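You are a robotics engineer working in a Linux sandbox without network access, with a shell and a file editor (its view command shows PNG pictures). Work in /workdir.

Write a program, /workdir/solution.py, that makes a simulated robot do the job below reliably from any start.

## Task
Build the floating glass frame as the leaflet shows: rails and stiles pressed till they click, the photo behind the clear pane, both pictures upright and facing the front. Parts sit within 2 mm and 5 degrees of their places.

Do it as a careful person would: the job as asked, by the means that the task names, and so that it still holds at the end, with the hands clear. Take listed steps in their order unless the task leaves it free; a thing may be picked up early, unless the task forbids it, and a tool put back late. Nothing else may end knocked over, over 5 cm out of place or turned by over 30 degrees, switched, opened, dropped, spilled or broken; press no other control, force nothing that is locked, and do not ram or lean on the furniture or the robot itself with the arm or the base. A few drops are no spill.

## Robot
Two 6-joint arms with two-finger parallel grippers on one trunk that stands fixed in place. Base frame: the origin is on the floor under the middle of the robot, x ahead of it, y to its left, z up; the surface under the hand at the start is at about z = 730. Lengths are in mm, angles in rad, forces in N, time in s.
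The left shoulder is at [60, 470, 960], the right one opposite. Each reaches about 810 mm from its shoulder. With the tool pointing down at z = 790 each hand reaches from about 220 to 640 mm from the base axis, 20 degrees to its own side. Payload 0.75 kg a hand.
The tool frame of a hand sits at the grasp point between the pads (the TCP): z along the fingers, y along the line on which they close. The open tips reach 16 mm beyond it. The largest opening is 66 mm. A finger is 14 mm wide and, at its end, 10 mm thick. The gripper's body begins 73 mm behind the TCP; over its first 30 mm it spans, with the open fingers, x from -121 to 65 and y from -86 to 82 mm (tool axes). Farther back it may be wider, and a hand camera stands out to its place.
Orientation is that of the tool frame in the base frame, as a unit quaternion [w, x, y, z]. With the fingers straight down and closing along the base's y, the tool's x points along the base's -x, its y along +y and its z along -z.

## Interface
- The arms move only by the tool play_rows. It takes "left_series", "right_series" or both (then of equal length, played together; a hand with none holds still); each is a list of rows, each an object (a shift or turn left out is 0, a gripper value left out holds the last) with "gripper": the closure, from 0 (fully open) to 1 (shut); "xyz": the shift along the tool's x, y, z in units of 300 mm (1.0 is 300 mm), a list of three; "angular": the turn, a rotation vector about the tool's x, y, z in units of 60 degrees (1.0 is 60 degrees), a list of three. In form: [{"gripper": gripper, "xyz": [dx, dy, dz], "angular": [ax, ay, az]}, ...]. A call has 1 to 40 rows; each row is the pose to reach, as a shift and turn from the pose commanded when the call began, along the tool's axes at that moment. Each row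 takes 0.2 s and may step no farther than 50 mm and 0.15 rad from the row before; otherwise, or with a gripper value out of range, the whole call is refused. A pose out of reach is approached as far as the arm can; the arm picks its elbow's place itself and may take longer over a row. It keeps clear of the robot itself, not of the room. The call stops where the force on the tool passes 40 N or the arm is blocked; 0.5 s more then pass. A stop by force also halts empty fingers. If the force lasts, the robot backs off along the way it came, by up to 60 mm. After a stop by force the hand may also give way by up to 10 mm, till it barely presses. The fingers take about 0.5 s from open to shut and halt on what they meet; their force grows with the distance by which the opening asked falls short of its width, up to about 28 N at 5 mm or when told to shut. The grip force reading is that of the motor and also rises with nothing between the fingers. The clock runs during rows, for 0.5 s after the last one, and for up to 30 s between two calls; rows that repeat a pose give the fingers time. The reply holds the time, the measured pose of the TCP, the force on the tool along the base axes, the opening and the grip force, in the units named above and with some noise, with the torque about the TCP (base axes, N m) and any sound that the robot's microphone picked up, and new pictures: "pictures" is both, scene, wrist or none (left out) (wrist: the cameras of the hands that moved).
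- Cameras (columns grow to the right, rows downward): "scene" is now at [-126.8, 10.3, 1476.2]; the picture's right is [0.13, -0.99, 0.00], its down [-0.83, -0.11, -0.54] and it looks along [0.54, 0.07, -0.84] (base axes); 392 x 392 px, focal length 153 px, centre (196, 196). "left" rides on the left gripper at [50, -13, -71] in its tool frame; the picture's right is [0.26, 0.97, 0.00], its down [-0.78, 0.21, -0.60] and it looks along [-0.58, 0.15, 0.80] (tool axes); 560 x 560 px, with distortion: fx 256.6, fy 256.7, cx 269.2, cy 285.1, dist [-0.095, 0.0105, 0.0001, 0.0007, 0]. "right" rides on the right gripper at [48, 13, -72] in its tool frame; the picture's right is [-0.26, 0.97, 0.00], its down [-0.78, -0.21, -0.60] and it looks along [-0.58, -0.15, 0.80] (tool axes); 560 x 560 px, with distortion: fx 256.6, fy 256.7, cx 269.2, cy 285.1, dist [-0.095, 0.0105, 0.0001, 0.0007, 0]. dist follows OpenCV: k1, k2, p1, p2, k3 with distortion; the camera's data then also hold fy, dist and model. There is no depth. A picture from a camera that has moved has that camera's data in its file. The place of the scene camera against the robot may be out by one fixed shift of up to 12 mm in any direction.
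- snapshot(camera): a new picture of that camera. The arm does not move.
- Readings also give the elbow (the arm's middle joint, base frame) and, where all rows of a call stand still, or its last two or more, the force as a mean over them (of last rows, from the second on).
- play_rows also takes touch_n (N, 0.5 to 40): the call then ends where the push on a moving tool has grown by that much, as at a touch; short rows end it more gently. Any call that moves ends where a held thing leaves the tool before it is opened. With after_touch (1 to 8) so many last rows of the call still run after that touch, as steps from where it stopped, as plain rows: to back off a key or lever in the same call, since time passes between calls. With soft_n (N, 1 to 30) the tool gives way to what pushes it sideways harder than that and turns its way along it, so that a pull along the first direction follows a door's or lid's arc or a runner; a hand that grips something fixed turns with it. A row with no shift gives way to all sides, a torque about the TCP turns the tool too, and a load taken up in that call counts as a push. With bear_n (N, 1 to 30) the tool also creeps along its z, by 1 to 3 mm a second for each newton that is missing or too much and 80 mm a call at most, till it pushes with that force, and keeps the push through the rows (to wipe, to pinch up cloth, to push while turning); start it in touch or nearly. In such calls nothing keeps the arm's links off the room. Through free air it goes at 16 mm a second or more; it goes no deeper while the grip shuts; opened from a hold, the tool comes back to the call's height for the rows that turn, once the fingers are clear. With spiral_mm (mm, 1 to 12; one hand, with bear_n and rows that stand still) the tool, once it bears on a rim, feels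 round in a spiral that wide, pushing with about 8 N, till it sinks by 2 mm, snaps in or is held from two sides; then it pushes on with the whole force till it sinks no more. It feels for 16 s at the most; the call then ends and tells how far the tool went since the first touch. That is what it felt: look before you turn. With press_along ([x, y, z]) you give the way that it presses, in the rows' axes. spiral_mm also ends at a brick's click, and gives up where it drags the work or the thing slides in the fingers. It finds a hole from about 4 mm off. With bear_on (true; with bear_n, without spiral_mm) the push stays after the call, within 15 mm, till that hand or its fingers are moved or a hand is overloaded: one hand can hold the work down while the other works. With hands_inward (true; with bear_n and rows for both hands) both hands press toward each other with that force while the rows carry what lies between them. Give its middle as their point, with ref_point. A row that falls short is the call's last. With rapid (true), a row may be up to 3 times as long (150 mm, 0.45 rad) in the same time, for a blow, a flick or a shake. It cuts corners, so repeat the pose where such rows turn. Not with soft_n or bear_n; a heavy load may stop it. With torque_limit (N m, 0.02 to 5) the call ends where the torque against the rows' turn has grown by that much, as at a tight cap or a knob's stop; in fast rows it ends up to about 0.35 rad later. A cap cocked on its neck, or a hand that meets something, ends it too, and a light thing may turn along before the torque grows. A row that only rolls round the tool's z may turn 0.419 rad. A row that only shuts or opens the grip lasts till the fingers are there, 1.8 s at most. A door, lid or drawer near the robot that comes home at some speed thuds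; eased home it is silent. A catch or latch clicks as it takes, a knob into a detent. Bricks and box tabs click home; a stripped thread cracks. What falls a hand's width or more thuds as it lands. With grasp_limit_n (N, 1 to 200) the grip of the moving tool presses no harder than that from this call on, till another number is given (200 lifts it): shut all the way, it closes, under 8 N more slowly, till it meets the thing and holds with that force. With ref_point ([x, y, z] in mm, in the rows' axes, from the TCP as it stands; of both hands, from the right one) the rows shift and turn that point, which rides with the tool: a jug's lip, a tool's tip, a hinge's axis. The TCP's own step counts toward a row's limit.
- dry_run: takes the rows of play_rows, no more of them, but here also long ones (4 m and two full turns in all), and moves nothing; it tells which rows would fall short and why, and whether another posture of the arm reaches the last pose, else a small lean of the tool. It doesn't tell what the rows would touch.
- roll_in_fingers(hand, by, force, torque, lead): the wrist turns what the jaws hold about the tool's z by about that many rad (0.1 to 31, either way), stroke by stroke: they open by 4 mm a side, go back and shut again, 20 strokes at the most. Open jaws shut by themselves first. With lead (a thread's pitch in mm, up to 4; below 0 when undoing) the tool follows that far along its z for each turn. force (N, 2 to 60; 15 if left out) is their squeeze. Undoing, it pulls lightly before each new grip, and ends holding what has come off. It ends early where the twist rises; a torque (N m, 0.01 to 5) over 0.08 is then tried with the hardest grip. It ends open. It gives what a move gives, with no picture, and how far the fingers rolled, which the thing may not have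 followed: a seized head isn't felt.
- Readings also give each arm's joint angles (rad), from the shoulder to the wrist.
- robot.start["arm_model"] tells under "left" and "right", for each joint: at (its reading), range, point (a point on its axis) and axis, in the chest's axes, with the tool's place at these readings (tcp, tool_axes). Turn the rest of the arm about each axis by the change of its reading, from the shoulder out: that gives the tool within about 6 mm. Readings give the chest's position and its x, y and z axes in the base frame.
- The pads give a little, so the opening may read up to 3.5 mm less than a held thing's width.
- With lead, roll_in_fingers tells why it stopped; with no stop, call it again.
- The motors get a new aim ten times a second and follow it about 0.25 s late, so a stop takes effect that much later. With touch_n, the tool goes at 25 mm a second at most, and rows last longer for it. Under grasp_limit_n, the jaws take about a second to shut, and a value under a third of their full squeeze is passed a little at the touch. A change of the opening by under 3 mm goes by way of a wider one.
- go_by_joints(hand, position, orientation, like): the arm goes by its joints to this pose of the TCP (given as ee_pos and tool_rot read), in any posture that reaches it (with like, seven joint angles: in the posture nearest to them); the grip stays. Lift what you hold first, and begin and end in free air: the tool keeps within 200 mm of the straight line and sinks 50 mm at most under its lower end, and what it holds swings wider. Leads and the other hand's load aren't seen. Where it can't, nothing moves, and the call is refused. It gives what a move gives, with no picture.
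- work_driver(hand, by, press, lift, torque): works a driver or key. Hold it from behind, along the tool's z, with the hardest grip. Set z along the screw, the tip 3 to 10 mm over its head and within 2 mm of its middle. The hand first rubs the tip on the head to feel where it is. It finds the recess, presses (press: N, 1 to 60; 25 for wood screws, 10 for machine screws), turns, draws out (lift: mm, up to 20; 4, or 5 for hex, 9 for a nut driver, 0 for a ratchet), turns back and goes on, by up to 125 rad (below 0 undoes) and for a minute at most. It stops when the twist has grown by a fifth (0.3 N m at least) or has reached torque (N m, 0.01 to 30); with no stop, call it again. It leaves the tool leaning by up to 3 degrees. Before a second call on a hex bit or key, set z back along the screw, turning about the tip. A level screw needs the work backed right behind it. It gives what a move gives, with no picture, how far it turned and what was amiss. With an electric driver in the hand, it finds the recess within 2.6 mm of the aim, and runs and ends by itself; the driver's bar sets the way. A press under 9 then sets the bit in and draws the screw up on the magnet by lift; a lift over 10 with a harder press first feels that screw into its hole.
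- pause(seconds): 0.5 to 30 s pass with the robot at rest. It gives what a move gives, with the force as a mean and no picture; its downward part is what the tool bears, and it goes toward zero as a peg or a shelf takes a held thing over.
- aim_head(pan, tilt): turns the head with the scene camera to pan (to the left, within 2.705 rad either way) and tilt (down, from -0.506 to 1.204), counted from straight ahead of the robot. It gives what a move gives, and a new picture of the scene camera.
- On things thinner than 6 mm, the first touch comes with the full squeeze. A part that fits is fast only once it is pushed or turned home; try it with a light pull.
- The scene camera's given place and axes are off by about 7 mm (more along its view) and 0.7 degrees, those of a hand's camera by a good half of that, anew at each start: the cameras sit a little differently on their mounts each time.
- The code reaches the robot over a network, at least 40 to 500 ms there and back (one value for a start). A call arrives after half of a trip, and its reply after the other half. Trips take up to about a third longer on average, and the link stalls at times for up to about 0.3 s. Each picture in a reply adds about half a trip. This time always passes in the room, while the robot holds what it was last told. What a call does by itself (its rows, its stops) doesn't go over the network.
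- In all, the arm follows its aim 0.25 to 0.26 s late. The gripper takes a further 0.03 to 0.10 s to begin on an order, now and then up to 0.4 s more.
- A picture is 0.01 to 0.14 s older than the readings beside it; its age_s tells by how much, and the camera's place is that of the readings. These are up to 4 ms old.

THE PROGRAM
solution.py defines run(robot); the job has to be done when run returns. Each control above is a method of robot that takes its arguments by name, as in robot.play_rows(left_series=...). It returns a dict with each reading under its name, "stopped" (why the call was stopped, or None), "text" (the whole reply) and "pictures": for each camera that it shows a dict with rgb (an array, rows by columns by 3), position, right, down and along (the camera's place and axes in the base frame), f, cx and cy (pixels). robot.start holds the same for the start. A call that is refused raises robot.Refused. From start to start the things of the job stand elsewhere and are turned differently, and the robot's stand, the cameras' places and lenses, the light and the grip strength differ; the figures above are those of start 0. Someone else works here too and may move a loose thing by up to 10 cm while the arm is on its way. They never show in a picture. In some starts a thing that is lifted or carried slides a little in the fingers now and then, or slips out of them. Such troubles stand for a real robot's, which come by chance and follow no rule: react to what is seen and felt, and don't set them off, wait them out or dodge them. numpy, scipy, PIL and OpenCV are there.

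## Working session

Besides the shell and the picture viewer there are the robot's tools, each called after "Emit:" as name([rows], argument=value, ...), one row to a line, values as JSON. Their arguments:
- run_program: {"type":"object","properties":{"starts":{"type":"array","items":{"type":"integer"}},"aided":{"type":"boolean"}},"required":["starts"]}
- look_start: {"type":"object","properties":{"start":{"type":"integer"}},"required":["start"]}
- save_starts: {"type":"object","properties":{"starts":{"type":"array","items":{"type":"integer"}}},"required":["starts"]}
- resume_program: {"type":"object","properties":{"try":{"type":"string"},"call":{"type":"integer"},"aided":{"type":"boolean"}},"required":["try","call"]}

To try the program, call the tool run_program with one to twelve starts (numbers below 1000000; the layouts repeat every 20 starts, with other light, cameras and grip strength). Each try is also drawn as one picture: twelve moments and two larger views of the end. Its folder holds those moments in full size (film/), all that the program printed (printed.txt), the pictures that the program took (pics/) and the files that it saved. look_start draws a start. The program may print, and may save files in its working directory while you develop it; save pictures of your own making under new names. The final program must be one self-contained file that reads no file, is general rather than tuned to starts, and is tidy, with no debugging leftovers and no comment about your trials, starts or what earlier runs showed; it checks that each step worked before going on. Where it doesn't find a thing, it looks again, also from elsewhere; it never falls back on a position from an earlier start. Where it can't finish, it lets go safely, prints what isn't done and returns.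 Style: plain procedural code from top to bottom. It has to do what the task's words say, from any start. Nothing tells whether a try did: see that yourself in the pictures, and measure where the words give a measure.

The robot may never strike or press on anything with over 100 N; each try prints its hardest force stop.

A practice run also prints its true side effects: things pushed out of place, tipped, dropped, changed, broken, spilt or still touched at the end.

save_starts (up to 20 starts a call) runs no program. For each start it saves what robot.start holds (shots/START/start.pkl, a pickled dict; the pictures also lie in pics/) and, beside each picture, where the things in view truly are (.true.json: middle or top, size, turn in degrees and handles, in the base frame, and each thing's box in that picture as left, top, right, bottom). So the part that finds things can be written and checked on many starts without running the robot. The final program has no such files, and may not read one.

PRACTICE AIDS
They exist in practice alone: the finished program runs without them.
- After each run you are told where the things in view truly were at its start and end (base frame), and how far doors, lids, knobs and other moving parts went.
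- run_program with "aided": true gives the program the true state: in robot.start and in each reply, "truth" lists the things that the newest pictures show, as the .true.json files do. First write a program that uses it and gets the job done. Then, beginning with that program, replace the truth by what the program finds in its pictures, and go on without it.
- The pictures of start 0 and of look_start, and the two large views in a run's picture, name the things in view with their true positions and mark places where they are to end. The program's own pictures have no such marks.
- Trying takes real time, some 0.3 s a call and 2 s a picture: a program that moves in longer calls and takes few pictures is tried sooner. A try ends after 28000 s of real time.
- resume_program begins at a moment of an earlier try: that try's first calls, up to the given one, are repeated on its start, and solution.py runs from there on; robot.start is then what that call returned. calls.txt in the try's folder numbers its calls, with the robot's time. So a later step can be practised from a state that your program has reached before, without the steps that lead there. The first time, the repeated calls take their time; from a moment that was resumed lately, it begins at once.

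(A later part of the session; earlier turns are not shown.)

```bash
cd /workdir && cat src/3vis.py
```

```text
# ---------------------------------------------------------------- fitting shapes to the edges in pictures


def node(T, cov=None, parent=None, form=None):
    """A pose on a parent node, with its covariance and the shape that it carries."""
    return {"T": T, "cov": cov, "parent": parent, "shape": form}


def chain(n):
    return [] if n is None else chain(n["parent"]) + [n]


def where(n):
    return n["T"] if n["parent"] is None else where(n["parent"]) @ n["T"]


def camera_pose(picture):
    axes = np.c_[picture["right"], picture["down"], picture["along"]]
    return pose(picture["position"], Rotation.from_matrix(axes).as_matrix())


def make_view(picture, camera_node):
    return {"image": cv2.GaussianBlur(picture["rgb"].astype(np.float32), (0, 0), .5) + 12, "node": camera_node,
            "f": np.array([picture["f"], picture.get("fy", picture["f"])]),
            "centre": np.array([picture["cx"], picture["cy"]]) - .5, "dist": np.array(picture.get("dist", np.zeros(5)))}


def project(view, points):
    """Pixels of points given in the camera's frame; far off the picture for what it cannot see."""
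    xy = points[:, :2] / np.maximum(points[:, 2:], 1e-3)
    r2 = np.sum(xy * xy, axis=1, keepdims=True)
    k1, k2, p1, p2 = view["dist"][:4]
    bent = xy * (1 + k1 * r2 + k2 * r2 * r2) + 2 * xy * (xy @ [p2, p1])[:, None] + r2 * [p2, p1]
    return np.where(r2 < 4.5, bent * view["f"] + view["centre"], -1e4)


def in_picture(view, pixels):
    return (pixels > 5).all(1) & (pixels < view["image"].shape[0] - 6).all(1)


def cast(things, origin, rays):
    """What rays from a point meet first: distance, material, surface normal and index of the thing."""
    count = len(rays)
    depth, material = np.full(count, np.inf), np.full(count, UNKNOWN)
    normal, owner = np.zeros((count, 3)), np.full(count, -1)
    for index, thing in enumerate(things):
        T, form = where(thing), thing["shape"]
        start, ways = apply(inv(T), origin), rays @ T[:3, :3]
        planes = form["planes"].transpose(1, 0, 2)
        slope = planes[..., :3] @ ways.T
        slope[slope == 0] = 1e-9
        reach = (planes[..., 3] - planes[..., :3] @ start)[..., None] / slope
        entries = np.where(slope < 0, reach, -np.inf)
        enter, leave = entries.max(0), np.where(slope > 0, reach, np.inf).min(0)
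        enter[(enter > leave) | (enter < 1)] = np.inf
        distance = enter.min(0)
        nearer = np.flatnonzero(distance < depth)
        block = enter[:, nearer].argmin(0)
        depth[nearer], owner[nearer] = distance[nearer], index
        material[nearer] = form["materials"][block]
        normal[nearer] = planes[entries[:, block, nearer].argmax(0), block, :3] @ T[:3, :3].T
        if form["hollow"] is not None:
            spot = start + ways[nearer] * distance[nearer, None]
            inside = ((spot > form["hollow"][0] + .02) & (spot < form["hollow"][1] - .02)).all(1)
            material[nearer[inside]] = HOLLOW
    return depth, material, normal, owner


def in_sight(view, things, points):
    """Which of the points lie in the picture with none of the things before them."""
    camera = where(view["node"])
    rays = points - camera[:3, 3]
    depth = cast(things, camera[:3, 3], unit(rays))[0]
    return in_picture(view, project(view, apply(inv(camera), points))) & (depth > np.linalg.norm(rays, axis=1) - 2)


def visible_edges(view, things):
    """Points on the things' edges that the view should show, with the step in colour to expect at each."""
    camera = where(view["node"])
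    parts = []
    for index, thing in enumerate(things):
        T, form = where(thing), thing["shape"]
        points, tangents = apply(T, form["points"]), form["tangents"] @ T[:3, :3].T
        sideways = unit(np.cross(points - camera[:3, 3], tangents))
        probe = np.full(len(points), .8 if form["materials"][0] == GLASS else .05)
        parts.append((points + form["radii"][:, None] * sideways, tangents, sideways, np.abs(form["radii"]), probe,
                      np.full(len(points), index), form["lines"] + 1000 * index, form["crosswise"]))
    parts = [np.concatenate(p) for p in zip(*parts)]
    shown = in_picture(view, project(view, apply(inv(camera), parts[0])))
    points, tangents, sideways, radius, probe, owner, line, crosswise = (p[shown] for p in parts)
    pixels = project(view, apply(inv(camera), points))
    along = project(view, apply(inv(camera), points + .1 * tangents)) - pixels
    rays = points - camera[:3, 3]
    distance = np.linalg.norm(rays, axis=1)
    aside = sideways * (probe * distance / view["f"][0] + .25 * radius)[:, None]
    (da, ma, na, oa), (db, mb, nb, ob) = (cast(things, camera[:3, 3], unit(rays + s * aside)) for s in (1, -1))
    slack = 1 + 3 * radius + 2 * probe
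    keep = (np.minimum(da, db) > distance - slack) & (ma != HAND) & (mb != HAND)
    keep &= np.linalg.norm(along, axis=1) * distance / view["f"][0] > .02
    keep &= ((oa == owner) & (da < distance + 2 * slack)) | ((ob == owner) & (db < distance + 2 * slack))
    keep &= ((ma != mb) | (np.sum(na * nb, axis=1) < .8)) & ((ma != HOLLOW) | (mb != HOLLOW))
    step = COLOURS[ma] - COLOURS[mb]
    step -= .7 * step.mean(1, keepdims=True)
    green = (ma == GLASS).astype(float) - (mb == GLASS)
    step = np.where(green[:, None] != 0, green[:, None] * [-1.6, 1.1, .5], unit(step))
    signed = ma != mb
    step[~signed] = 3 ** -.5
    edges = {"points": points, "pixels": pixels, "across": unit(along[:, ::-1] * [-1, 1]), "owner": owner,
             "line": line, "crosswise": crosswise, "step": step, "signed": signed,
             "plain": signed & ~FAINT[ma, mb] & ~FAINT[mb, ma]}
    return {key: value[keep] for key, value in edges.items()}


def edge_candidates(view, edges, reach):
    """For each edge point the best colour steps across it within reach: their offsets (px) and strengths."""
    offsets = np.arange(-reach - 2, reach + 2.1, .5)
    across = edges["across"]
    profile = 0
    for slide in (-1.5, 0, 1.5):
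        at = edges["pixels"] + slide * across[:, ::-1] * [-1, 1]
        grid = (at[:, None] + offsets[None, :, None] * across[:, None]).astype(np.float32)
        profile = profile + cv2.remap(view["image"], grid, None, cv2.INTER_CUBIC, borderMode=cv2.BORDER_REPLICATE) / 3
    rise = profile[:, 4:] - profile[:, :-4]
    level = (profile[:, 4:] + profile[:, :-4]) / 2
    contrast = np.einsum("nsc,nc->ns", rise / level, edges["step"])
    slope = np.einsum("nsc,nc->ns", rise, edges["step"] / level.mean(1))
    flip = np.where(edges["signed"][:, None], 1, np.sign(contrast))
    contrast, slope = contrast * flip, slope * flip
    left, mid, right = slope[:, :-2], slope[:, 1:-1], slope[:, 2:]
    peak = np.where((mid > left) & (mid >= right), np.maximum(contrast[:, 1:-1], 0), 0)
    best = np.argsort(-peak, axis=1)[:, :2 + int(reach // 3)]
    left, mid, right, peak = (np.take_along_axis(a, best, 1) for a in (left, mid, right, peak))
    place = offsets[3:-3][best] + .25 * (left - right) / np.minimum(left - 2 * mid + right, -1e-9)
    return np.where(peak > 0, place, 0), peak ** 2 / (peak ** 2 + .12 ** 2) * np.where(edges["signed"], 1, .6)[:, None]


def edge_jacobian(view, edges, things, free):
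    """How far each edge point moves across its edge (px) when the free nodes move."""
    camera = where(view["node"])
    local = apply(inv(camera), edges["points"])
    gradient = np.stack([np.sum((project(view, local + .01 * axis) - edges["pixels"]) * edges["across"], axis=1) / .01
                         for axis in (X, Y, Z)], axis=1) @ camera[:3, :3].T
    J = np.zeros((len(local), 6 * len(free)))
    for k, n in enumerate(free):
        carries = np.array([any(n is c for c in chain(t)) for t in things], float)[edges["owner"]]
        carries -= any(n is c for c in chain(view["node"]))
        T = where(n)
        g = gradient @ T[:3, :3] * carries[:, None]
        J[:, 6 * k:6 * k + 6] = np.c_[g, np.cross(apply(inv(T), edges["points"]), g)]
    return J


def edge_trust(lines):
    """The weight of each edge point: points on one line share much of their error."""
    _, line, members = np.unique(lines, return_inverse=True, return_counts=True)
    return 1 / (.3 ** 2 + members[line] * .2 ** 2)


def agreement(residuals, place, strength, width):
    """Per point and candidate: how well it bears out the given offsets of the edge points."""
    return strength * np.exp(-.5 * ((residuals[..., None] - place) / width) ** 2)


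def coarse_search(J, place, strength, mean, cov):
    """The change of the poses that most edge points agree on, by sampling ever closer to the best samples."""
    pick = RNG.permutation(len(J))[:300]
    J, place, strength = J[pick], place[pick], strength[pick]
    root = np.linalg.cholesky(cov)
    _, effect, ways = np.linalg.svd(J @ root, full_matrices=False)
    ways = root @ ways[:int(np.clip(np.sum(effect > 8), 1, 14))].T
    grid = np.arange(-70, 70.1, .5)
    centre, scatter = np.zeros(ways.shape[1]), np.eye(ways.shape[1])
    for width in (4, 3, 2.5, 2, 1.6, 1.3, 1.1, 1):
        table = np.log1p(4 * agreement(grid[:, None], place, strength, width).max(2)).T.astype(np.float32)
        trials = centre + RNG.standard_normal((1500, len(centre))) @ np.linalg.cholesky(scatter).T
        trials[0], trials[1] = centre, 0
        cells = np.clip(np.rint((trials @ (J @ ways).T + J @ mean + 70) * 2), 0, len(grid) - 1).astype(int)
        cost = 1.5 * np.sum(trials ** 2, axis=1) - table[np.arange(len(J)), cells].sum(1) * 260 / max(len(J), 100)
        best = trials[np.argsort(cost)[:40]]
        centre = best[:10].mean(0)
        scatter = .8 * np.cov(best.T) + .1 * scatter
    return mean + ways @ best[0]


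def joint_covariance(nodes):
    cov = np.zeros((6 * len(nodes),) * 2)
    for k, n in enumerate(nodes):
        cov[6 * k:6 * k + 6, 6 * k:6 * k + 6] = n["cov"]
    return cov


def fit(views, things, free):
    """Move the free nodes so that the things' edges lie on the pictures' edges; update their covariances.

    Returns for each thing how many of its edge points were found, how many should show and how many might, and the
    first two counts again for the edges that run across its length."""
    start, prior = [n["T"] for n in free], joint_covariance(free)
    precision, reach = np.linalg.inv(prior), None
    while reach != 3:
        found = [(v, e) for v in views for e in [visible_edges(v, things)] if len(e["owner"])]
        if not found:
            return np.zeros((len(things), 5))
        J = np.vstack([edge_jacobian(v, e, things, free) for v, e in found])
        if reach is None:
            reach = int(np.clip(2.5 * np.sqrt(np.percentile(np.sum(J @ prior * J, axis=1), 90)), 5, 60))
        else:
            reach = 14 if reach > 20 else 5 if reach > 5 else 3
        place, strength = (np.vstack(a) for a in zip(*[edge_candidates(v, e, reach) for v, e in found]))
        trust = np.concatenate([edge_trust(e["line"]) for _, e in found])
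        back = np.concatenate([twist(inv(n["T"]) @ T) for n, T in zip(free, start)])
        change = coarse_search(J, place, strength, back, prior) if reach > 5 else np.zeros(len(back))
        for width in (2.5, 2, 1.5, 1.2, 1, 1, .8, .8) if reach > 3 else (.8, .7, .6, .6, .6):
            votes = agreement(J @ change, place, strength, width)
            total = votes.sum(1) + 1e-9
            weight = total / (total + .25) * trust
            information = precision + J.T @ (J * weight[:, None])
            change = np.linalg.solve(information, precision @ back + J.T @ (weight * (votes * place).sum(1) / total))
        for k, n in enumerate(free):
            n["T"] = n["T"] @ from_twist(change[6 * k:6 * k + 6])
    cov = np.linalg.inv(information)
    for k, n in enumerate(free):
        n["cov"] = cov[6 * k:6 * k + 6, 6 * k:6 * k + 6]
    owner, signed, plain, crosswise = (np.concatenate([e[key] for _, e in found])
                                       for key in ("owner", "signed", "plain", "crosswise"))
    hit = signed & (agreement(J @ change, place, strength, .8).max(1) > .2)
    kinds = (hit, hit | plain, signed, hit & crosswise, (hit | plain) & crosswise)
    return np.stack([np.bincount(owner[kind], minlength=len(things)) for kind in kinds], axis=1)


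def save(nodes):
    return [(n, n["T"], n["cov"]) for n in nodes]


def restore(saved, doubt=1):
    for n, T, cov in saved:
        n["T"], n["cov"] = T, cov * doubt ** 2


def best_fit(views, things, free, good, doubts=(1, 2, 4)):
    """Fit again, trusting the present poses ever less, until the counts are good; keep the best fit."""
    before, tries = save(free), []
    for doubt in doubts:
        restore(before, doubt)
        counts = fit(views, things, free)
        tries.append((good(counts), counts[:, 0].sum() * doubt ** -.03, counts, save(free)))
        if tries[-1][0]:
            break
    _, _, counts, after = max(tries, key=lambda t: t[:2])
    restore(after)
    return counts
```

```bash
cd /workdir && cat src/5see.py
```

```text
# ---------------------------------------------------------------- looking


def calibrate_camera(hand, picture):
    """Where the camera truly sits on the hand, from the two fingers in its picture."""
    fingers = [node(shift(y=side * ARM[hand]["opening"] / 2), form=finger_shape(side)) for side in (-1, 1)]
    s = -1 if hand == "left" else 1
    axes = {"right": [-s * .256, .967, 0], "down": [-.776, -s * .205, -.598], "along": [-.577, -s * .153, .802]}
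    camera = node(camera_pose({"position": [48.4, s * 12.9, -72.1], **axes}), spread((5, 5, 7), .3))
    best_fit([make_view(picture, camera)], fingers, [camera], lambda c: c[:, 0].sum() > .75 * c[:, 1].sum(),
             (1, 1, 1, 1.3, 1.3, 1.6))
    ARM[hand]["camera"] = node(camera["T"], parent=ARM[hand]["tool"])
    ARM[hand]["mount as read"] = inv(frames(nominal(hand), ARM[hand]["read"])[-1]) @ camera_pose(picture)
    ARM[hand]["view"] = make_view(picture, ARM[hand]["camera"])


def robot_nodes():
    """The robot, as things that hide others."""
    nodes = [node(np.eye(4), form=shape([(s, HAND) for s in surroundings()[:4]]))]
    for hand, arm in ARM.items():
        links = [apply(inv(tool(hand)), solid) for solid in arm_solids(hand, arm["q"])[:2]]
        nodes.append(node(np.eye(4), None, arm["tool"],
                          shape([(s, HAND) for s in hand_solids(arm["opening"], 1.5) + links])))
    return nodes


def on_table(mm, degrees, T=np.eye(4)):
    """Covariance of the pose of a thing that may slide and turn on the table."""
    return spread((mm, mm, .01), (.002, .002, degrees), T)


def loosen(name, mm, degrees):
    """Allow for a thing having moved: anyhow in a hand, else on the table, along with what it stands in."""
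    if holder(name):
        THING[name]["cov"] = THING[name]["cov"] + spread(mm, degrees)
    else:
        base = chain(THING[name])[0]
        base["cov"] = base["cov"] + on_table(mm, degrees, base["T"])


def lodge(thing, parent, home, mm, degrees):
    """Let a thing stand in a stand or a seat, which keeps it within some mm and degrees of a pose on its parent."""
    slack = spread(mm, degrees)
    thing.update(T=home, cov=slack, parent=parent, home=home, slack=slack)
    return thing


def in_stand(name, board):
    return lodge(node(None, form=SHAPES[name]), board, shift(*STANDS[name], 4) @ turn(Y, -1.2), (.7, 1, .3), (.1, .7, .3))


def age(name):
    """Trust a thing's pose a little less than after the last look; a lodged thing is drawn to its home."""
    thing = THING[name]
    if holder(name) or thing["parent"] is None:
        loosen(name, *((.3, .3) if holder(name) else (.02, .01) if name == "plinth" else (.3, .15)))
    else:
        thing["T"] = thing["home"] @ from_twist(.8 * twist(inv(thing["home"]) @ thing["T"]))
        thing["cov"] = .64 * thing["cov"] + .36 * thing["slack"]


def shows(count):
    """Whether enough of a thing's expected edge points were found, also of those that tell its place lengthwise."""
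    return count[0] >= max(15, .5 * count[1]) and count[3] >= .45 * count[4] - 1.5


def merit(counts):
    return 3 * counts[:, 0].sum() - 2 * counts[:, 1].sum()


def snapshots(hands):
    for hand in hands:
        picture = call("snapshot", camera=hand)["pictures"][hand]
        take_reading(hand, camera_pose(picture) @ inv(ARM[hand]["mount as read"]))
        ARM[hand]["view"] = make_view(picture, ARM[hand]["camera"])
    return [ARM[hand]["view"] for hand in hands]


def interpret(views, wanted=()):
    """Fit arms and things to the views. Returns, by name, the found and the expected edge points of each thing."""
    names = list(THING)
    before = {name: save([THING[name]]) for name in names}
    for name in names:
        age(name)
    priors = {hand: predict_tool(hand) for hand in HANDS}
    free = [ARM[hand]["tool"] for hand in HANDS] + list(THING.values())

    def good(counts):
        return shows(counts.sum(0)) and all(shows(counts[names.index(name)]) for name in wanted)

    counts = best_fit(views, list(THING.values()) + robot_nodes(), free, good, (1, 1.5, 2.5, 4))
    for name, count in zip(names, counts):
        near = min(apart(where(view["node"]), where(THING[name]))[0] for view in views) < 380
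        if not (shows(count) and (near or name in [*wanted, "board"])):
            restore(before[name])
    for hand in HANDS:
        if shows(counts.sum(0)) and counts[:, 0].sum() > 60:
            learn_arm(hand, *priors[hand])
        take_reading(hand)
    return dict(zip(names, counts))


def look(hands, wanted=()):
    """Take new pictures with these hands. Returns whether they show the wanted things where they were expected."""
    counts = interpret(snapshots(hands), wanted)
    return all(shows(counts[name]) for name in wanted)


def dark_patches(view, hiding, region, size, patch, colour, count, least):
    """Poses of the rectangles of a given size that stand out darkest in a colour in a level region, best first."""
    cell = 4
    xs, ys = (np.arange(-s / 2, s / 2, cell) for s in size)
    grid = np.stack([*np.meshgrid(xs, ys, indexing="ij"), np.zeros((len(xs), len(ys)))], axis=2)
    points = apply(region, grid.reshape(-1, 3))
    pixels = project(view, apply(inv(where(view["node"])), points)).reshape(len(xs), len(ys), 2).astype(np.float32)
    light = cv2.remap(np.log(view["image"]) @ np.float32(colour), pixels, None, cv2.INTER_LINEAR)
    seen = in_sight(view, hiding, points).reshape(light.shape)
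    if seen.sum() < 100:
        return []
    light[~seen] = np.median(light[seen])
    half = int(np.hypot(*patch) / 2 + 24) // cell
    offsets = np.stack(np.mgrid[-half:half + 1, -half:half + 1], axis=2) * cell
    yaws, scores = np.arange(-90, 90, 5), []
    for yaw in yaws:
        local = offsets @ turn(Z, yaw)[:2, :2]
        beyond = (np.abs(local) - np.divide(patch, 2)).max(2)
        rim = (beyond > 6) & (beyond < 22)
        inside, *sides = (cv2.filter2D(light, -1, (m / m.sum()).astype(np.float32))
                          for m in (beyond < 0, rim & (local[..., 0] > 0), rim & (local[..., 0] < 0)))
        scores.append((np.min(sides, axis=0) + np.mean(sides, axis=0)) / 2 - inside)
    best, turned = np.max(scores, axis=0), np.argmax(scores, axis=0)
    found = []
    while len(found) < count and best.max() > least:
        at = np.unravel_index(best.argmax(), best.shape)
        T = pose(grid[at]) @ turn(Z, yaws[turned[at]])
        found.append(region @ T)
        best[(np.abs(apply(inv(T), grid)[..., :2]) < np.multiply(patch, .8) + 6).all(2)] = 0
    return found


def find_kit(view):
    """Find the plinth and the board with its stands in a view of the scene camera."""
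    hiding, top, tries = robot_nodes(), BOARD_TOP + PLINTH_HEIGHT, []
    for T in dark_patches(view, hiding, shift(520, 0, top), (640, 1000), (110, 220), (-1, 2.5, -1), 3, .1) * 2:
        kit = {"plinth": node(T, spread((8, 8, 6), (.3, .3, 3)), form=SHAPES["plinth"])}
        kit["board"] = node(shift(-50, 0, -PLINTH_HEIGHT), spread((15, 15, .1), (0, 0, 1.5)), kit["plinth"],
                            SHAPES["board"])
        kit.update({name: in_stand(name, kit["board"]) for name in STANDS})
        counts = fit([view], list(kit.values()) + hiding, [kit["plinth"], kit["board"]])
        tries.append((merit(counts), shows(counts[0]), kit))
    _, found, kit = max(tries, key=lambda t: t[0], default=(0, False, None))
    if found:
        kit["plinth"].update(T=levelled(kit["plinth"]["T"], shift(z=top)), cov=on_table(.05, .02))
        kit["board"].update(T=levelled(where(kit["board"]), shift(z=BOARD_TOP)), parent=None, cov=on_table(6, 1))
        THING.update(kit)
    return found


def black_patches(view):
    """Where a view shows what may be rails or stiles lying on the board, other than those that are known."""
    region, hiding = where(THING["board"]) @ shift(z=14), list(THING.values()) + robot_nodes()
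    known = body([s for name in THING if name != "board" for s in bulk(name)] + bulk("board")[1:])[0]
    return [T for T in dark_patches(view, hiding, region, (360, 810), (30, 134), (1, .5, -.5), 6, .45)
            if distance(T[None, :3, 3], known) > 20]


def end_match(view, stile, others):
    """How well the colours around a stile's two ends agree with its tenon and dowel, from 0 to 2."""
    camera, score = where(view["node"]), 0
    grid = np.mgrid[-15:16, -15:16].reshape(2, -1).T
    for end in apply(where(stile), [[0, 0, -6], [0, 0, STILE_LENGTH + 5]]):
        points = end + grid @ camera[:3, :2].T
        pixels = project(view, apply(inv(camera), points)).astype(np.float32)
        material = cast([stile] + others, camera[:3, 3], unit(points - camera[:3, 3]))[1].reshape(31, 31)
        light = cv2.erode(np.isin(material, (PALE, BOARD, UNKNOWN)).astype(np.uint8), np.ones((5, 5)))
        used = (light.ravel() > 0) & in_picture(view, pixels)
        pale = cv2.GaussianBlur((material == PALE).astype(float), (0, 0), 1).ravel()[used]
        if pale.sum() > 8:
            colour = np.log(cv2.remap(view["image"], pixels[None], None, cv2.INTER_LINEAR)[0][used])
            terms = np.c_[colour, grid[used], np.ones(len(pale))]
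            score += 1 - np.var(terms @ np.linalg.lstsq(terms, pale, rcond=None)[0] - pale) / np.var(pale)
    return score


def lay(view, others, patch, form, lie=np.eye(4)):
    """A black part fitted to a patch on the board, starting from several turns, and the counts of its edge points."""
    tries = []
    for yaw in (0, -6, 6, 0):
        T = patch @ shift(z=-14) @ turn(Z, yaw) @ lie
        part = node(T, spread((6, 6, .4), (.3, .3, 3), T), form=form)
        count = fit([view], [part] + others, [part])[0] + 1e-3
        tries.append((merit(count[None]), node(levelled(part["T"], T), on_table(1, .5, part["T"]), form=form), count))
        if count[0] > .9 * count[1]:
            break
    return max(tries, key=lambda t: t[0])[1:]


def identify(view, patch):
    """Which of the unknown black parts lies at a patch: its name and node, or None where the view leaves a doubt."""
    others = list(THING.values()) + robot_nodes()
    if in_sight(view, others, apply(patch, box(-10, 10, -74, 74, 0, 10))).sum() < 7:
        return None
    if "bottom rail" not in THING:
        rail, (found, _, possible, _, _) = lay(view, others, patch, SHAPES["bottom rail"])
        if found > max(80, .8 * possible):
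            return "bottom rail", rail
        if found > .65 * possible and all(name in THING for name in STILES):
            return None
    for name in [name for name in STILES if name not in THING][:1]:
        for lie in STILE_LIES[:1 + ("bottom rail" in THING)]:
            stile, (found, expected, *_) = lay(view, others, patch, STILE, lie)
            flipped = node(stile["T"] @ shift(z=STILE_LENGTH) @ turn(Y, 180), stile["cov"], form=STILE)
            matches = [end_match(view, guess, others) for guess in (stile, flipped)]
            if found > .75 * expected and max(matches) > 1.1 and abs(matches[0] - matches[1]) > .3:
                return name, (stile, flipped)[int(np.argmax(matches))]
    if "top rail" not in THING and all(name in THING for name in STILES):    # it has no marks of its own
        rail, (found, expected, *_) = lay(view, others, patch, SHAPES["top rail"])
        if found > max(50, .8 * expected):
            return "top rail", rail
    return None


def view_from(hand, T):
    """The view that the hand's camera would have with the tool at T, and the hand that would be in it."""
    base = node(T, spread(2, .7))
    return ({**ARM[hand]["view"], "node": node(ARM[hand]["camera"]["T"], parent=base)},
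            node(np.eye(4), None, base, ARM[hand]["open hand"]))


def go_and_face(hand, spot, distances, worth, extra=()):
    """Take an empty hand to where its camera gets the view of a spot that is worth the most."""
    if ARM[hand]["opening"] < 60:
        set_grip(hand, 66)
    mover, world = body(carried(hand)), obstacles(hand, extra=extra)
    candidates = []
    for _ in range(4000):
        T = pose(spot) @ aim(RNG.uniform(-180, 180), RNG.uniform(0, 85), RNG.uniform(-180, 180))
        candidates.append(posture(hand, T @ shift(RNG.uniform(-10, 60), 0, -RNG.uniform(*distances))))
    candidates = [q for q in candidates if q is not None]
    candidates.sort(key=lambda q: way_length(q, ARM[hand]["q"]) * RNG.uniform(.3, 1))
    free = list(itertools.islice((q for q in candidates if clearance(hand, q, mover, world) > 30), 70))
    if not free:
        raise Trouble(f"the {hand} hand finds no place to look from")
    scores = [worth(*view_from(hand, frames(ARM[hand]["geometry"], q)[-1])) - way_length(q, ARM[hand]["q"]) / 5000
              for q in free]
    travel(hand, free[int(np.argmax(scores))])


def overlook(hand, patch):
    """Go to where the hand's camera shows a patch of the board whole, with what lies around it and the plinth."""
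    spot = patch[:3, 3]
    whole = apply(patch, RNG.uniform(-1, 1, (80, 3)) * [28, 95, 14])
    area = spot + RNG.uniform(-1, 1, (80, 3)) * [100, 130, 0]
    anchor = apply(where(THING["plinth"]), SHAPES["plinth"]["points"][::12] * [1, 1, 0])
    hiding = list(THING.values()) + robot_nodes()[2 - HANDS.index(hand):][:1]

    def worth(view, own_hand):
        steep = -unit(spot - where(view["node"])[:3, 3])[2]
        shares = [in_sight(view, hiding + [own_hand], points).mean() for points in (whole, area, anchor)]
        return np.dot(shares, [3, 1, .4]) + steep

    go_and_face(hand, spot, (170, 260), worth)


def search_board(hints=()):
    """Find the rails and stiles that are not known, looking closely at one dark patch after the other."""
    hands = [hand for hand in HANDS if not held(hand)]
    hints = [*hints, *black_patches(scene_view())]
    for attempt in range(14):
        if all(name in THING for name in RAILS + STILES):
            return
        board = where(THING["board"])
        hint = hints.pop(0) if hints else board @ shift(RNG.uniform(-110, 20), (250, -250, 0)[attempt % 3], 14)
        hand = min(hands, key=lambda h: apart(SHOULDERS[h], hint)[0])
        overlook(hand, hint)
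        view, = snapshots([hand])
        interpret([view])
        patches = black_patches(view)
        for patch in patches + patches[::-1]:
            hints = [T for T in hints if apart(T, patch)[0] > 35]
            if any(apart(patch, pose(bulk(name)[0].mean(0)))[0] < 30 for name in THING):
                continue
            part = apart(where(view["node"]), patch)[0] < 400 and identify(view, patch)
            if part:
                THING.update([part])
            else:
                hints.append(patch)
    raise Trouble("not all rails and stiles are to be found")


def scene_view():
    picture = call("snapshot", camera="scene")["pictures"]["scene"]
    return make_view(picture, node(camera_pose(picture)))


def find_plinth():
    """Find the plinth again, with what stands on it, by fitting it to the scene camera's picture from many places."""
    view, plinth, tries = scene_view(), THING["plinth"], []
    things, last = [thing for thing in THING.values() if chain(thing)[0] is plinth], plinth["T"]
    hiding = [THING[name] for name in STANDS if chain(THING[name])[0] is not plinth] + robot_nodes()
    for x, y in itertools.product(range(-100, 101, 25), repeat=2):
        if np.hypot(x, y) < 115:
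            plinth.update(T=shift(x, y) @ last, cov=spread((9, 9, 6), (.3, .3, 4)))
            counts = fit([view], things + hiding, [plinth])
            tries.append((merit(counts[:len(things)]), levelled(plinth["T"], last)))
    plinth.update(T=max(tries, key=lambda t: t[0])[1], cov=on_table(4, 1.5))


def get_bearings(robot):
    """Calibrate the cameras and find every part."""
    ROBOT.update(robot=robot, clicks=0)
    THING.clear()
    for hand in HANDS:
        ARM[hand] = {"errors": np.zeros(30), "doubt": np.diag(ARM_DOUBT ** 2), "tool": node(np.eye(4)),
                     "side": np.zeros(6), "open hand": shape([(s, HAND) for s in hand_solids(66, 1.5)])}
    note_readings(robot.start)
    for hand in HANDS:
        ARM[hand]["command"] = ARM[hand]["read"] + lead(hand, ARM[hand]["read"], np.zeros(6))
        calibrate_camera(hand, robot.start["pictures"][hand])
    view = make_view(robot.start["pictures"]["scene"], node(camera_pose(robot.start["pictures"]["scene"])))
    for pan, tilt in ((0, 1), (.3, .85), (-.3, .85), (0, .7)):
        if find_kit(view):
            return search_board()
        for hand in HANDS:
            travel(hand, RESTING[hand])
        call("aim_head", pan=pan, tilt=tilt)
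        view = scene_view()
    raise Trouble("the plinth is not to be seen")
```

```bash
cd /workdir && cat src/6act.py src/7fit.py src/8main.py
```

```text
# ---------------------------------------------------------------- choosing grips

PAD = shift(4, 0, 10)    # where the fingers touch, in the tool's frame
SPARE = 18               # how much wider than a part the fingers open around it
# How far above its place a part first meets its seat, and where the fingers must let go of it.
ENTRY = {"bottom rail": POCKET_DEPTH, "top rail": DOWEL_LENGTH, "backdrop": SLOT_DEPTH,
         **dict.fromkeys(STILES, TENON_LENGTH), **dict.fromkeys(PANES, STILE_LENGTH + GROOVE_DEPTH)}
RELEASE = {"clear pane": 14}


def grips(name):
    """The ways to hold a part: what speaks against each, the tool's pose in the part's frame, and the width held."""
    if name in STILES:
        ways = [(abs(z - 28) / 25 + abs(tilt - 60) / 30, shift(z=z) @ aim(azimuth, tilt), 28 if azimuth % 180 else 18)
                for z in (24, 34, 50, 70, 100) for tilt in (55, 65, 75, 90) for azimuth in (0, 90, 180, 270)]
    elif name in RAILS:
        ways = [(abs(y) / 12 + tilt / 40, shift(0, y, 10 if name == "top rail" else 17) @ aim(azimuth, tilt), 28)
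                for y in (0, -10, 10, -25, 25, -42, 42, -55, 55) for tilt in (0, 8, 15, 22, 30, 40, 48)
                for azimuth in (90, -90)]
    else:
        thick, half, top = SHAPES[name]["bulk"][0][7] * [2, 1, 1]
        ways = [(abs(y) / 25 + tilt / 60 + (depth < 10) / 2, shift(0, y, top - depth) @ aim(azimuth, tilt), thick)
                for y in np.linspace(-.75, .75, 7) * half for tilt in (0, 20, 35, 48, 60, 72) for azimuth in (90, -90)
                for depth in {"clear pane": [5], "photo pane": [5, 12], "backdrop": [12]}[name]]
        if name == "backdrop":
            ways += [(3.5, shift(0, -side * (half - 10), z) @ aim(90 * side, tilt), thick)
                     for z in (110, 150, 190) for tilt in (60, 75, 90) for side in (1, -1)]
    return [(cost, G @ turn(Z, roll) @ inv(PAD), width) for cost, G, width in ways for roll in (0, 180)]


def goals(name):
    """The poses in which a part is in its place."""
    place = where(THING["plinth"]) @ PLACES[name]
    return [place] if name in ("photo pane", "backdrop") else [place, place @ turn(Z, 180)]


def scene_with(name, T, without=(), extra=()):
    """The obstacles for a hand at a part that stands at T."""
    return body(surroundings([name, *without]) + bulk(name, T) + list(extra))


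@functools.lru_cache(maxsize=None)
def hand_bodies(opening):
    solids = hand_solids(opening)
    return body(solids[:6]), body(solids[6:])


def awkwardness(hand, T, grip, world, lift, least=5):
    """What speaks against a grip on a part that stands at T and is lifted from there; inf if it cannot be."""
    _, G, width = grip
    postures = []
    for at in (T @ G, T @ G @ shift(z=-35), shift(z=lift) @ T @ G):
        postures.append(posture(hand, at))
        if postures[-1] is None:
            return np.inf
    fingers, palm = hand_bodies(round(width + SPARE))
    room = min(min(4 * clearance(hand, q, fingers, world), clearance(hand, q, palm, world)) for q in postures[:2])
    reach = min(np.min(postures - LOWEST), np.min(HIGHEST - postures))
    return np.inf if room < least else max(20 - room, 0) / 8 + max(.35 - reach, 0) * 7


def fitting(hand, name, grip, world, least=5):
    """The awkwardness of fitting a part with a grip, and the goal that suits the grip best."""
    release = RELEASE.get(name, 0)
    return min(((awkwardness(hand, shift(z=release) @ goal, grip, world, ENTRY[name] + 25 - release, least), goal)
                for goal in goals(name)), key=lambda option: option[0])


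def seat_scene(name):
    return scene_with(name, shift(z=RELEASE.get(name, 0)) @ goals(name)[0], PANES if name in PANES else ())


def plan(name):
    """The hand and the grip to take a part with, and where to bring it for another grip if that is needed."""
    giver, T = holder(name), where(THING[name])
    ways = [(hand, grip) for hand in HANDS if hand != giver for grip in grips(name)]
    here, there = scene_with(name, T, extra=arm_solids(giver, ARM[giver]["q"]) if giver else ()), seat_scene(name)
    taking = np.array([awkwardness(hand, T, grip, here, 35) for hand, grip in ways])
    placing = np.array([grip[0] + fitting(hand, name, grip, there)[0] for hand, grip in ways])
    best = int(np.argmin(taking + placing))
    options = [(taking[best] + placing[best], *ways[best], None)]
    if options[0][0] > placing.min() + 4 and not giver:
        first = [k for k in np.argsort(taking + [.5 * grip[0] for _, grip in ways])[:12] if taking[k] < np.inf]
        second = [k for k in np.argsort(placing)[:20] if placing[k] < np.inf]
        for stop in itertools.islice(meeting_spots(name) if name in STANDS else free_spots(name), 120):
            world = scene_with(name, stop)
            leaving, k = min(((taking[k] + .5 * ways[k][1][0] + awkwardness(ways[k][0], stop, ways[k][1], world, 35), k)
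                              for k in first), default=(np.inf, 0))
            if leaving == np.inf:
                continue
            hand, grip = ways[k]
            if name in STANDS:
                world = scene_with(name, stop, extra=arm_solids(hand, posture(hand, stop @ grip[1])))
            retaking = min((placing[j] + awkwardness(ways[j][0], stop, ways[j][1], world, 35) for j in second
                            if name not in STANDS or ways[j][0] != hand), default=np.inf)
            options.append((2 + .3 * leaving + retaking, hand, grip, stop))
    cost, hand, grip, stop = min(options, key=lambda option: option[0])
    if cost == np.inf:
        raise Trouble(f"no grip on the {name} leads to its place")
    return hand, grip, stop


def free_spots(name):
    """Random poses in which a part would lie free on the board, on the face that it lies on."""
    board, T = where(THING["board"]), where(THING[name])
    middle = bulk(name)[0].mean(0) * [1, 1, 0]
    others = body([s for other in THING if other not in (name, "board") for s in bulk(other)] + bulk("board")[1:])[0]
    for _ in range(3000):
        spot = apply(board, [RNG.uniform(-150, 50), RNG.uniform(-330, 330), 0]) * [1, 1, 0]
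        stop = pose(spot) @ turn(Z, RNG.uniform(-180, 180)) @ pose(-middle) @ T
        points = body(bulk(name, stop))[1]
        if (np.abs(apply(inv(board), points)[:, :2]) < [172, 390]).all() and distance(points, others) > 20:
            yield stop


def meeting_spots(name):
    """Random upright poses in free air in which a part may pass from one hand to the other."""
    others = body(surroundings([name]))[0]
    for _ in range(3000):
        stop = shift(*RNG.uniform([300, -100, 800], [520, 100, 1000])) @ turn(Z, RNG.uniform(-15, 15))
        if distance(body(bulk(name, stop))[1], others) > 50:
            yield stop


# ---------------------------------------------------------------- taking and leaving parts


def tool_for(name, T):
    """The tool's pose that puts a held part at T."""
    return T @ inv(THING[name]["T"])


def reachable(hand, T):
    q = posture(hand, T)
    if q is None:
        raise Trouble(f"the {hand} arm does not reach")
    return q


def pick(name, hand, grip, stop):
    """Take a part from where it lies or stands, or from the other hand, and lift it clear."""
    (_, G, width), thing, giver = grip, THING[name], holder(name)
    set_grip(hand, width + SPARE)
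    postures = [reachable(hand, where(thing) @ G @ shift(z=-back)) for back in (35, 0)]
    make_way(hand, postures)
    travel(hand, postures[0])
    loosen(name, 2, .5)
    if not look(HANDS if giver else [hand], [name]):
        raise Missing(name, "is not where it was")
    settle(hand, where(thing) @ G @ shift(z=-25), (4, 2, 4), 2)
    glide(hand, where(thing) @ G, 7)
    if look(HANDS if giver else [hand], [name]) or name in STANDS:    # a pane hardly shows edge on
        settle(hand, where(thing) @ G, (2, 1.2, 1.5))
        set_grip(hand, 0)
    if abs(ARM[hand]["opening"] + .8 - width) > min(3, width / 2):
        draw_back(hand, width + SPARE)
        raise Missing(name, "is not between the fingers")
    ARM[hand]["width"], T = ARM[hand]["opening"], where(thing)
    thing.update(T=inv(tool(hand)) @ T, parent=ARM[hand]["tool"], cov=spread(1.5, 2), stop=stop)
    if giver:
        draw_back(giver, width + SPARE)
    else:
        thing["origin"] = T
        glide(hand, shift(z=35) @ tool(hand), 7)
    look_at_held(HANDS if giver else [hand], name)


def look_at_held(hands, name):
    """Find a held part in new pictures, even if it has slid between the fingers. Returns the counts of the fit."""
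    thing, views = THING[name], snapshots(hands)
    for mm, degrees in ((0, 0), (3, 4), (6, 10)):
        thing["cov"] = thing["cov"] + spread((mm, 0, mm), (0, degrees, 0), thing["T"])
        counts = interpret(views, [name])
        if shows(counts[name]):
            return counts
    raise Trouble(f"the {name} does not show in the fingers")


def draw_back(hand, opening):
    """Open the fingers and draw them back from a part."""
    set_grip(hand, opening)
    glide(hand, tool(hand) @ shift(z=-35), 8)


def put_down(hand, name, stop):
    """Set a part down on the board or into its stand."""
    postures = [reachable(hand, tool_for(name, shift(z=height) @ stop)) for height in (35, 0)]
    make_way(hand, postures)
    travel(hand, postures[0])
    look_at_held([hand], name)
    over = 23 if name in STANDS else 4
    glide(hand, tool_for(name, shift(z=over + 3) @ stop), 8)
    settle(hand, tool_for(name, shift(z=over) @ stop), (2, .6, 2) if name in STANDS else 2.5)
    glide(hand, tool_for(name, shift(z=-1) @ stop), 2, touching=True)
    THING[name] = in_stand(name, THING["board"]) if name in STANDS else node(stop, on_table(4, 2, stop), form=SHAPES[name])
    draw_back(hand, ARM[hand]["opening"] + SPARE)
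    look([hand], [name])


def fetch(name):
    """Get a part into a hand, in a grip that suits its place. Returns the hand."""
    for _ in range(5):
        hand = holder(name)
        if hand and THING[name]["stop"] is None:
            return hand
        if hand and name in STANDS:
            travel(hand, reachable(hand, tool_for(name, THING[name]["stop"])))
        elif hand:
            put_down(hand, name, THING[name]["stop"])
        pick(name, *plan(name))
    raise Trouble(f"the {name} does not get into a suitable grip")


# ---------------------------------------------------------------- fitting parts

SUPPORTS = {**dict.fromkeys(STILES, ("bottom rail",)), **dict.fromkeys((*PANES, "top rail"), STILES)}
# A corner of the end with which a part enters its seat.
FOOT = {**dict.fromkeys(RAILS, (14, 66, 0)), **dict.fromkeys(STILES, (7.8, 3.8, -TENON_LENGTH)),
        **dict.fromkeys(PANES, (1.5, 52.5, 0)), "backdrop": (2.5, 90, 0)}
# A part enters with one corner first. That corner is set in from the seat's walls along x and y (mm) while the part
# leans toward it and its other end lags (degrees); it dips so far (mm) before pushes along x and y (N) slide it home.
TACTICS = {
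    "bottom rail": {"inset": (3, 4), "lean": (5, 1.2, 0), "dip": 2, "push": (2.5, 2.5)},
    **dict.fromkeys(STILES, {"inset": (2.5, 2), "lean": (6, 9, 0), "dip": 1, "push": (2.2, 2)}),
    "photo pane": {"inset": (1.75, 2.5), "lean": (0, 7, 0), "dip": 2.5, "push": (0, 1.2)},
    "clear pane": {"inset": (3, .8), "lean": (0, 1.8, 0), "dip": 0, "push": (1.2, 1)},
    "top rail": {"inset": (0, 0), "lean": (0, 0, 0), "dip": 0, "push": (0, 0)},
    "backdrop": {"inset": (3, 4), "lean": (4, 1.2, .6), "dip": .5, "push": (1.5, 1.8)},
}


def seat(name):
    """A part's goal on the plinth, moved along with the parts that it enters."""
    goal, drift = THING[name]["goal"], []
    for support in (THING[other] for other in SUPPORTS.get(name, ())):
        mouth = goal[:3, 3] + [0, support["home"][1, 3], FOOT[name][2] + ENTRY[name]]
        drift.append(apply(support["T"] @ inv(support["home"]), mouth) - mouth)
    return pose(np.mean(drift, axis=0)) @ goal @ turn(Z, np.degrees((drift[-1][0] - drift[0][0]) / 114)) if drift else goal


def foot_corners(name):
    return np.array([(x, y, 1) for x in (-1, 1) for y in (-1, 1)]) * FOOT[name]


def foot_offsets(name):
    """How far the corners of a part's foot are from their places, along the plinth's axes, lowest first."""
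    corners = foot_corners(name)
    offsets = apply(inv(where(THING["plinth"])) @ where(THING[name]), corners) - apply(seat(name), corners)
    return offsets[np.argsort(offsets[:, 2])]


def height_of(name):
    return foot_offsets(name)[:, 2].mean()


def tool_over(name, corner, height, inset=0.0, lean=0.0):
    """The tool's pose that holds a corner of a part's foot over its place, with shares of the inset and the lean."""
    goal, tactics = seat(name), TACTICS[name]
    pivot = pose(goal[:3, 3] + np.multiply(FOOT[name], [*corner, 1]))
    a, b, c = lean * np.multiply(tactics["lean"], [corner[0], -corner[1], -corner[0] * corner[1]])
    moved = shift(*-corner * tactics["inset"] * inset, height) @ pivot @ turn(Z, c) @ turn(Y, a) @ turn(X, b) @ inv(pivot)
    return tool_for(name, where(THING["plinth"]) @ moved @ goal)


def levers(n, points):
    """How points that ride on a node move along the world's axes when the node moves."""
    T = where(n)
    axes = np.broadcast_to(T[:3, :3], (len(points), 3, 3))
    return np.concatenate([axes, np.cross(apply(inv(T), points)[:, None], axes)], axis=2)


def watch(hand, name, keep_off=()):
    """Take an empty hand to where its camera tells best how a part's foot stands to what it enters."""
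    loose = {other: node(where(THING[other]), spread(1.5, 1), form=SHAPES[other])
             for other in (name, *SUPPORTS.get(name, ("plinth",)))}
    built = [thing for other, thing in THING.items() if other not in loose and chain(thing)[0] is THING["plinth"]]
    hiding = [THING[other] for other in STANDS if other != name and THING[other]["parent"] is THING["board"]]
    hiding += robot_nodes()[2 - HANDS.index(hand):][:1]
    part, *supports = loose.values()
    corners = apply(part["T"], foot_corners(name))
    nearest = np.argmin([np.linalg.norm(corners - support["T"][:3, 3], axis=1) for support in supports], axis=0)
    gap = np.concatenate([levers(part, corners)] + [-levers(support, corners) * (nearest == k)[:, None, None]
                                                    for k, support in enumerate(supports)], axis=2)

    def worth(view, own_hand):
        things, free = [part, *supports, *built, *hiding, own_hand], [part, *supports, own_hand["parent"]]
        edges = visible_edges(view, things)
        edges = {key: value[edges["plain"] & (edges["owner"] < len(loose) + len(built))] for key, value in edges.items()}
        J = edge_jacobian(view, edges, things, free)
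        cov = np.linalg.inv(np.linalg.inv(joint_covariance(free)) + J.T @ (J * edge_trust(edges["line"])[:, None]))
        return -np.log(np.einsum("cij,jk,cik->", gap, cov[:-6, :-6], gap) + 8e3 * np.trace(cov[3:5, 3:5])) / 2

    go_and_face(hand, corners.mean(0), (50, 230), worth, keep_off)


def look_at_work(name, shaken=True):
    """Look at a held part with both cameras; after contact it, and the plinth, may have shifted."""
    if shaken:
        loosen(name, 1, 1.5)
        loosen("plinth", 1.2, .4)
    if not shows(look_at_held(HANDS, name)["plinth"]):
        loosen("plinth", 4, 1.5)
        if not look(HANDS, ["plinth"]):
            raise Missing("plinth", "is not where it was")


def carry_over(hand, name):
    """Carry a held part over its seat and set the other hand to watch. Returns the corners to enter with."""
    thing = THING[name]
    grip = (0, inv(thing["T"]), ARM[hand]["width"])
    cost, goal = fitting(hand, name, grip, seat_scene(name), -3)
    if cost == np.inf:
        raise Trouble(f"the grip on the {name} does not suit its place")
    thing["goal"] = inv(where(THING["plinth"])) @ goal
    world = body(surroundings([name]))
    corners = [np.array([x, y]) for x in (1, -1) for y in (1, -1) if x > 0 or name not in PANES]
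    leaning = [tool_over(name, corner, ENTRY[name], 1, 1) for corner in corners]
    best = np.argsort([awkwardness(hand, T @ thing["T"], grip, world, 10, -3) for T in leaning], kind="stable")[:2]
    poses = [tool_for(name, shift(z=height) @ goal) for height in (ENTRY[name] + 24, RELEASE.get(name, 0))]
    postures = [angles(ARM[hand]["geometry"], T) for T in poses + [leaning[k] for k in best]]
    make_way(hand, postures)
    travel(hand, postures[0])
    watch(OTHER[hand], name, [solid for q in postures[1:] for solid in arm_solids(hand, q)])
    look_at_work(name)
    return [corners[k] for k in best]


def press(hand, name, steps, jiggle=0.0):
    """Push a held part through its foot, in steps of (tool pose, force along the plinth's axes)."""
    axes = where(THING["plinth"])[:3, :3]
    bear(hand, [(T, axes @ force) for T, force in steps], apply(THING[name]["T"], FOOT[name] * Z), jiggle)


def enter(hand, name, corner):
    """Get a part's foot into its seat: one corner first, well inside, then slid to the walls till the rest drops in."""
    tactics, entry = TACTICS[name], ENTRY[name]
    clear, rest = (11 if name in PANES else 5), entry - tactics["dip"]
    tip = apply(inv(seat(name)), seat(name)[:3, 3] + np.multiply(FOOT[name], [*corner, 1]))
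    for height in (clear + 5, clear, clear, clear, clear):
        T = tool_over(name, corner, entry + height, 1, 1)
        miss = apply(where(THING[name]), tip) - apply(T @ THING[name]["T"], tip)
        if (np.abs(miss) < [*np.maximum(np.multiply(tactics["inset"], .4), .6), 4]).all() and apart(tool(hand), T)[1] < 1:
            break
        glide(hand, T, 5)
        look_at_work(name, False)
    heights = [*np.linspace(entry + clear, rest, 5)[1:], rest]
    press(hand, name, [(tool_over(name, corner, z, 1, 1), -2 * Z * (z == rest)) for z in heights])
    for strength in (1, 1.6, 2.3):
        x, y = strength * corner * tactics["push"]
        steps = [(tool_over(name, corner, rest, (x == 0, 1), 1), [x, 0, -2])] * 5
        steps += [(tool_over(name, corner, rest, (x == 0, 0), 1), [x, y, -2])] * 6
        steps += [(tool_over(name, corner, rest + (entry - 6 - rest) * t, (x == 0, 0), 1 - .7 * t), [.7 * x, .7 * y, -3.5])
                  for t in (.2, .4, .6, .8, 1, 1, 1, 1)]
        press(hand, name, steps, 1)
        look_at_work(name)
        offsets = foot_offsets(name)
        if (offsets[0, :2] * corner > [3.5, 2.5]).any():
            return False
        if offsets[2, 2] < entry - 1.5:
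            return True
    return False


def push_home(hand, name, corner):
    """Straighten a part that has entered its seat, and push it down to its place; rails and stiles till they click."""
    clicks, end, lean = ROBOT["clicks"], RELEASE.get(name, 0), .3
    inset = (name == "photo pane", 0)
    for _ in range(12):
        height = height_of(name)
        aim_at = max(height - (8 if lean else 24), end)
        sideways = .3 * corner * TACTICS[name]["push"] * [lean > 0 or name in PANES, lean > 0]
        steps = [(tool_over(name, corner, height + (aim_at - height) * t, inset, lean * (1 - t)), [*sideways, -3])
                 for t in (.15, .3, .5, .7, .85, 1, 1, 1, 1)]
        press(hand, name, steps, .8 * (height - aim_at < 9))
        look_at_work(name)
        if height_of(name) < end + 2 or ROBOT["clicks"] > clicks or (height_of(name) > height - 1 and not lean):
            break
        lean = 0
    if name in RAILS + STILES:
        return snap_in(hand, name, corner, clicks)
    if name == "photo pane" and height_of(name) < 3:
        press(hand, name, [(tool_over(name, corner, 0), [1.5, 0, -1])] * 6, .8)
    return height_of(name) < end + 3


def snap_in(hand, name, corner, clicks):
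    """Press a part ever harder till it clicks. If no click is heard, a light pull tells whether it is fast."""
    for force in (7, 10, 13, 16, 19):
        if ROBOT["clicks"] > clicks and height_of(name) < 2.5:
            break
        press(hand, name, [(tool_over(name, corner, min(height_of(name), 1)), -force * Z)] * 6, .6)
        look_at_work(name)
    if ROBOT["clicks"] > clicks:
        return True
    height = height_of(name)
    press(hand, name, [(tool(hand), pull * Z) for pull in (-9, 0, 2, 4, 5, 5, 5, 5)], .6)
    look_at_work(name)
    return height_of(name) < min(height + 1.2, 3.5)


def let_go(hand, name):
    """Leave a part in its seat and see that it stays there."""
    ease_off(hand)
    slack = ((.8, .4, .4), (.2, .6, .3)) if name in STANDS else ((.4, .4, .4), (.4, .4, .4))
    lodge(THING[name], THING["plinth"], THING[name]["goal"], *slack)
    draw_back(hand, ARM[hand]["width"] + SPARE)
    loosen("plinth", 1.2, .4)
    for _ in range(2):
        if look(HANDS, [name]):
            return
        watch(OTHER[hand], name)
    raise Missing(name, "does not show in its seat")


def fit_in(hand, name):
    """Put a held part into its place and let go of it."""
    for corner in carry_over(hand, name) * 2:
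        if enter(hand, name, corner) and push_home(hand, name, corner):
            return let_go(hand, name)
        ease_off(hand)
        glide(hand, shift(z=ENTRY[name] + 14 - foot_offsets(name)[0, 2]) @ tool(hand), 5)
        look_at_work(name)
    raise Trouble(f"the {name} does not go into its seat")


# ---------------------------------------------------------------- the job


def find_again(name):
    """Look for a thing that is not where it was thought to be."""
    if name == "plinth":
        for hand in HANDS:
            travel(hand, RESTING[hand])
        find_plinth()
    elif name in RAILS + STILES:
        x, y, _ = bulk(name)[0].mean(0)
        del THING[name]
        search_board([shift(x, y, BOARD_TOP + 14)])
    elif not holder(name):
        thing = THING[name] = in_stand(name, THING["board"])
        for mm in (3, 8, 16):
            hand = min(HANDS, key=lambda h: apart(SHOULDERS[h], where(thing))[0])
            overlook(hand, pose(bulk(name)[0].mean(0)))
            loosen(name, mm / 2, .5)
            thing["cov"] = thing["cov"] + spread((0, mm, 0), (0, 1.5, 0))
            if look([hand], [name]):
                thing["home"] = shift(y=thing["T"][1, 3] - thing["home"][1, 3]) @ thing["home"]
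                return
        raise Trouble(f"the {name} is not to be found")


def install(name):
    """Fetch a part and fit it, starting afresh after whatever goes wrong."""
    for _ in range(6):
        try:
            return fit_in(fetch(name), name)
        except Trouble as trouble:
            print(f"{trouble}; trying again")
            for hand in HANDS:
                ease_off(hand)
            if isinstance(trouble, Missing):
                find_again(trouble.name)
            elif holder(name) and name in RAILS + STILES:
                THING[name]["stop"] = THING[name]["origin"]
    raise Trouble(f"the {name} could not be fitted")


def clear_hands():
    """Put back what a hand still holds, and take both hands away from the work."""
    for hand in HANDS:
        try:
            for name in held(hand):
                put_down(hand, name, THING[name]["origin"])
            travel(hand, RESTING[hand])
        except Trouble as trouble:
            print(f"The {hand} hand stays where it is: {trouble}.")


def run(robot):
    to_do = list(PLACES)
    try:
        get_bearings(robot)
        while to_do:
            install(to_do[0])
            print(f"The {to_do.pop(0)} is in its place.")
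    except Trouble as trouble:
        print(f"Giving up: {trouble}. Not fitted: {', '.join(to_do)}.")
    clear_hands()
```

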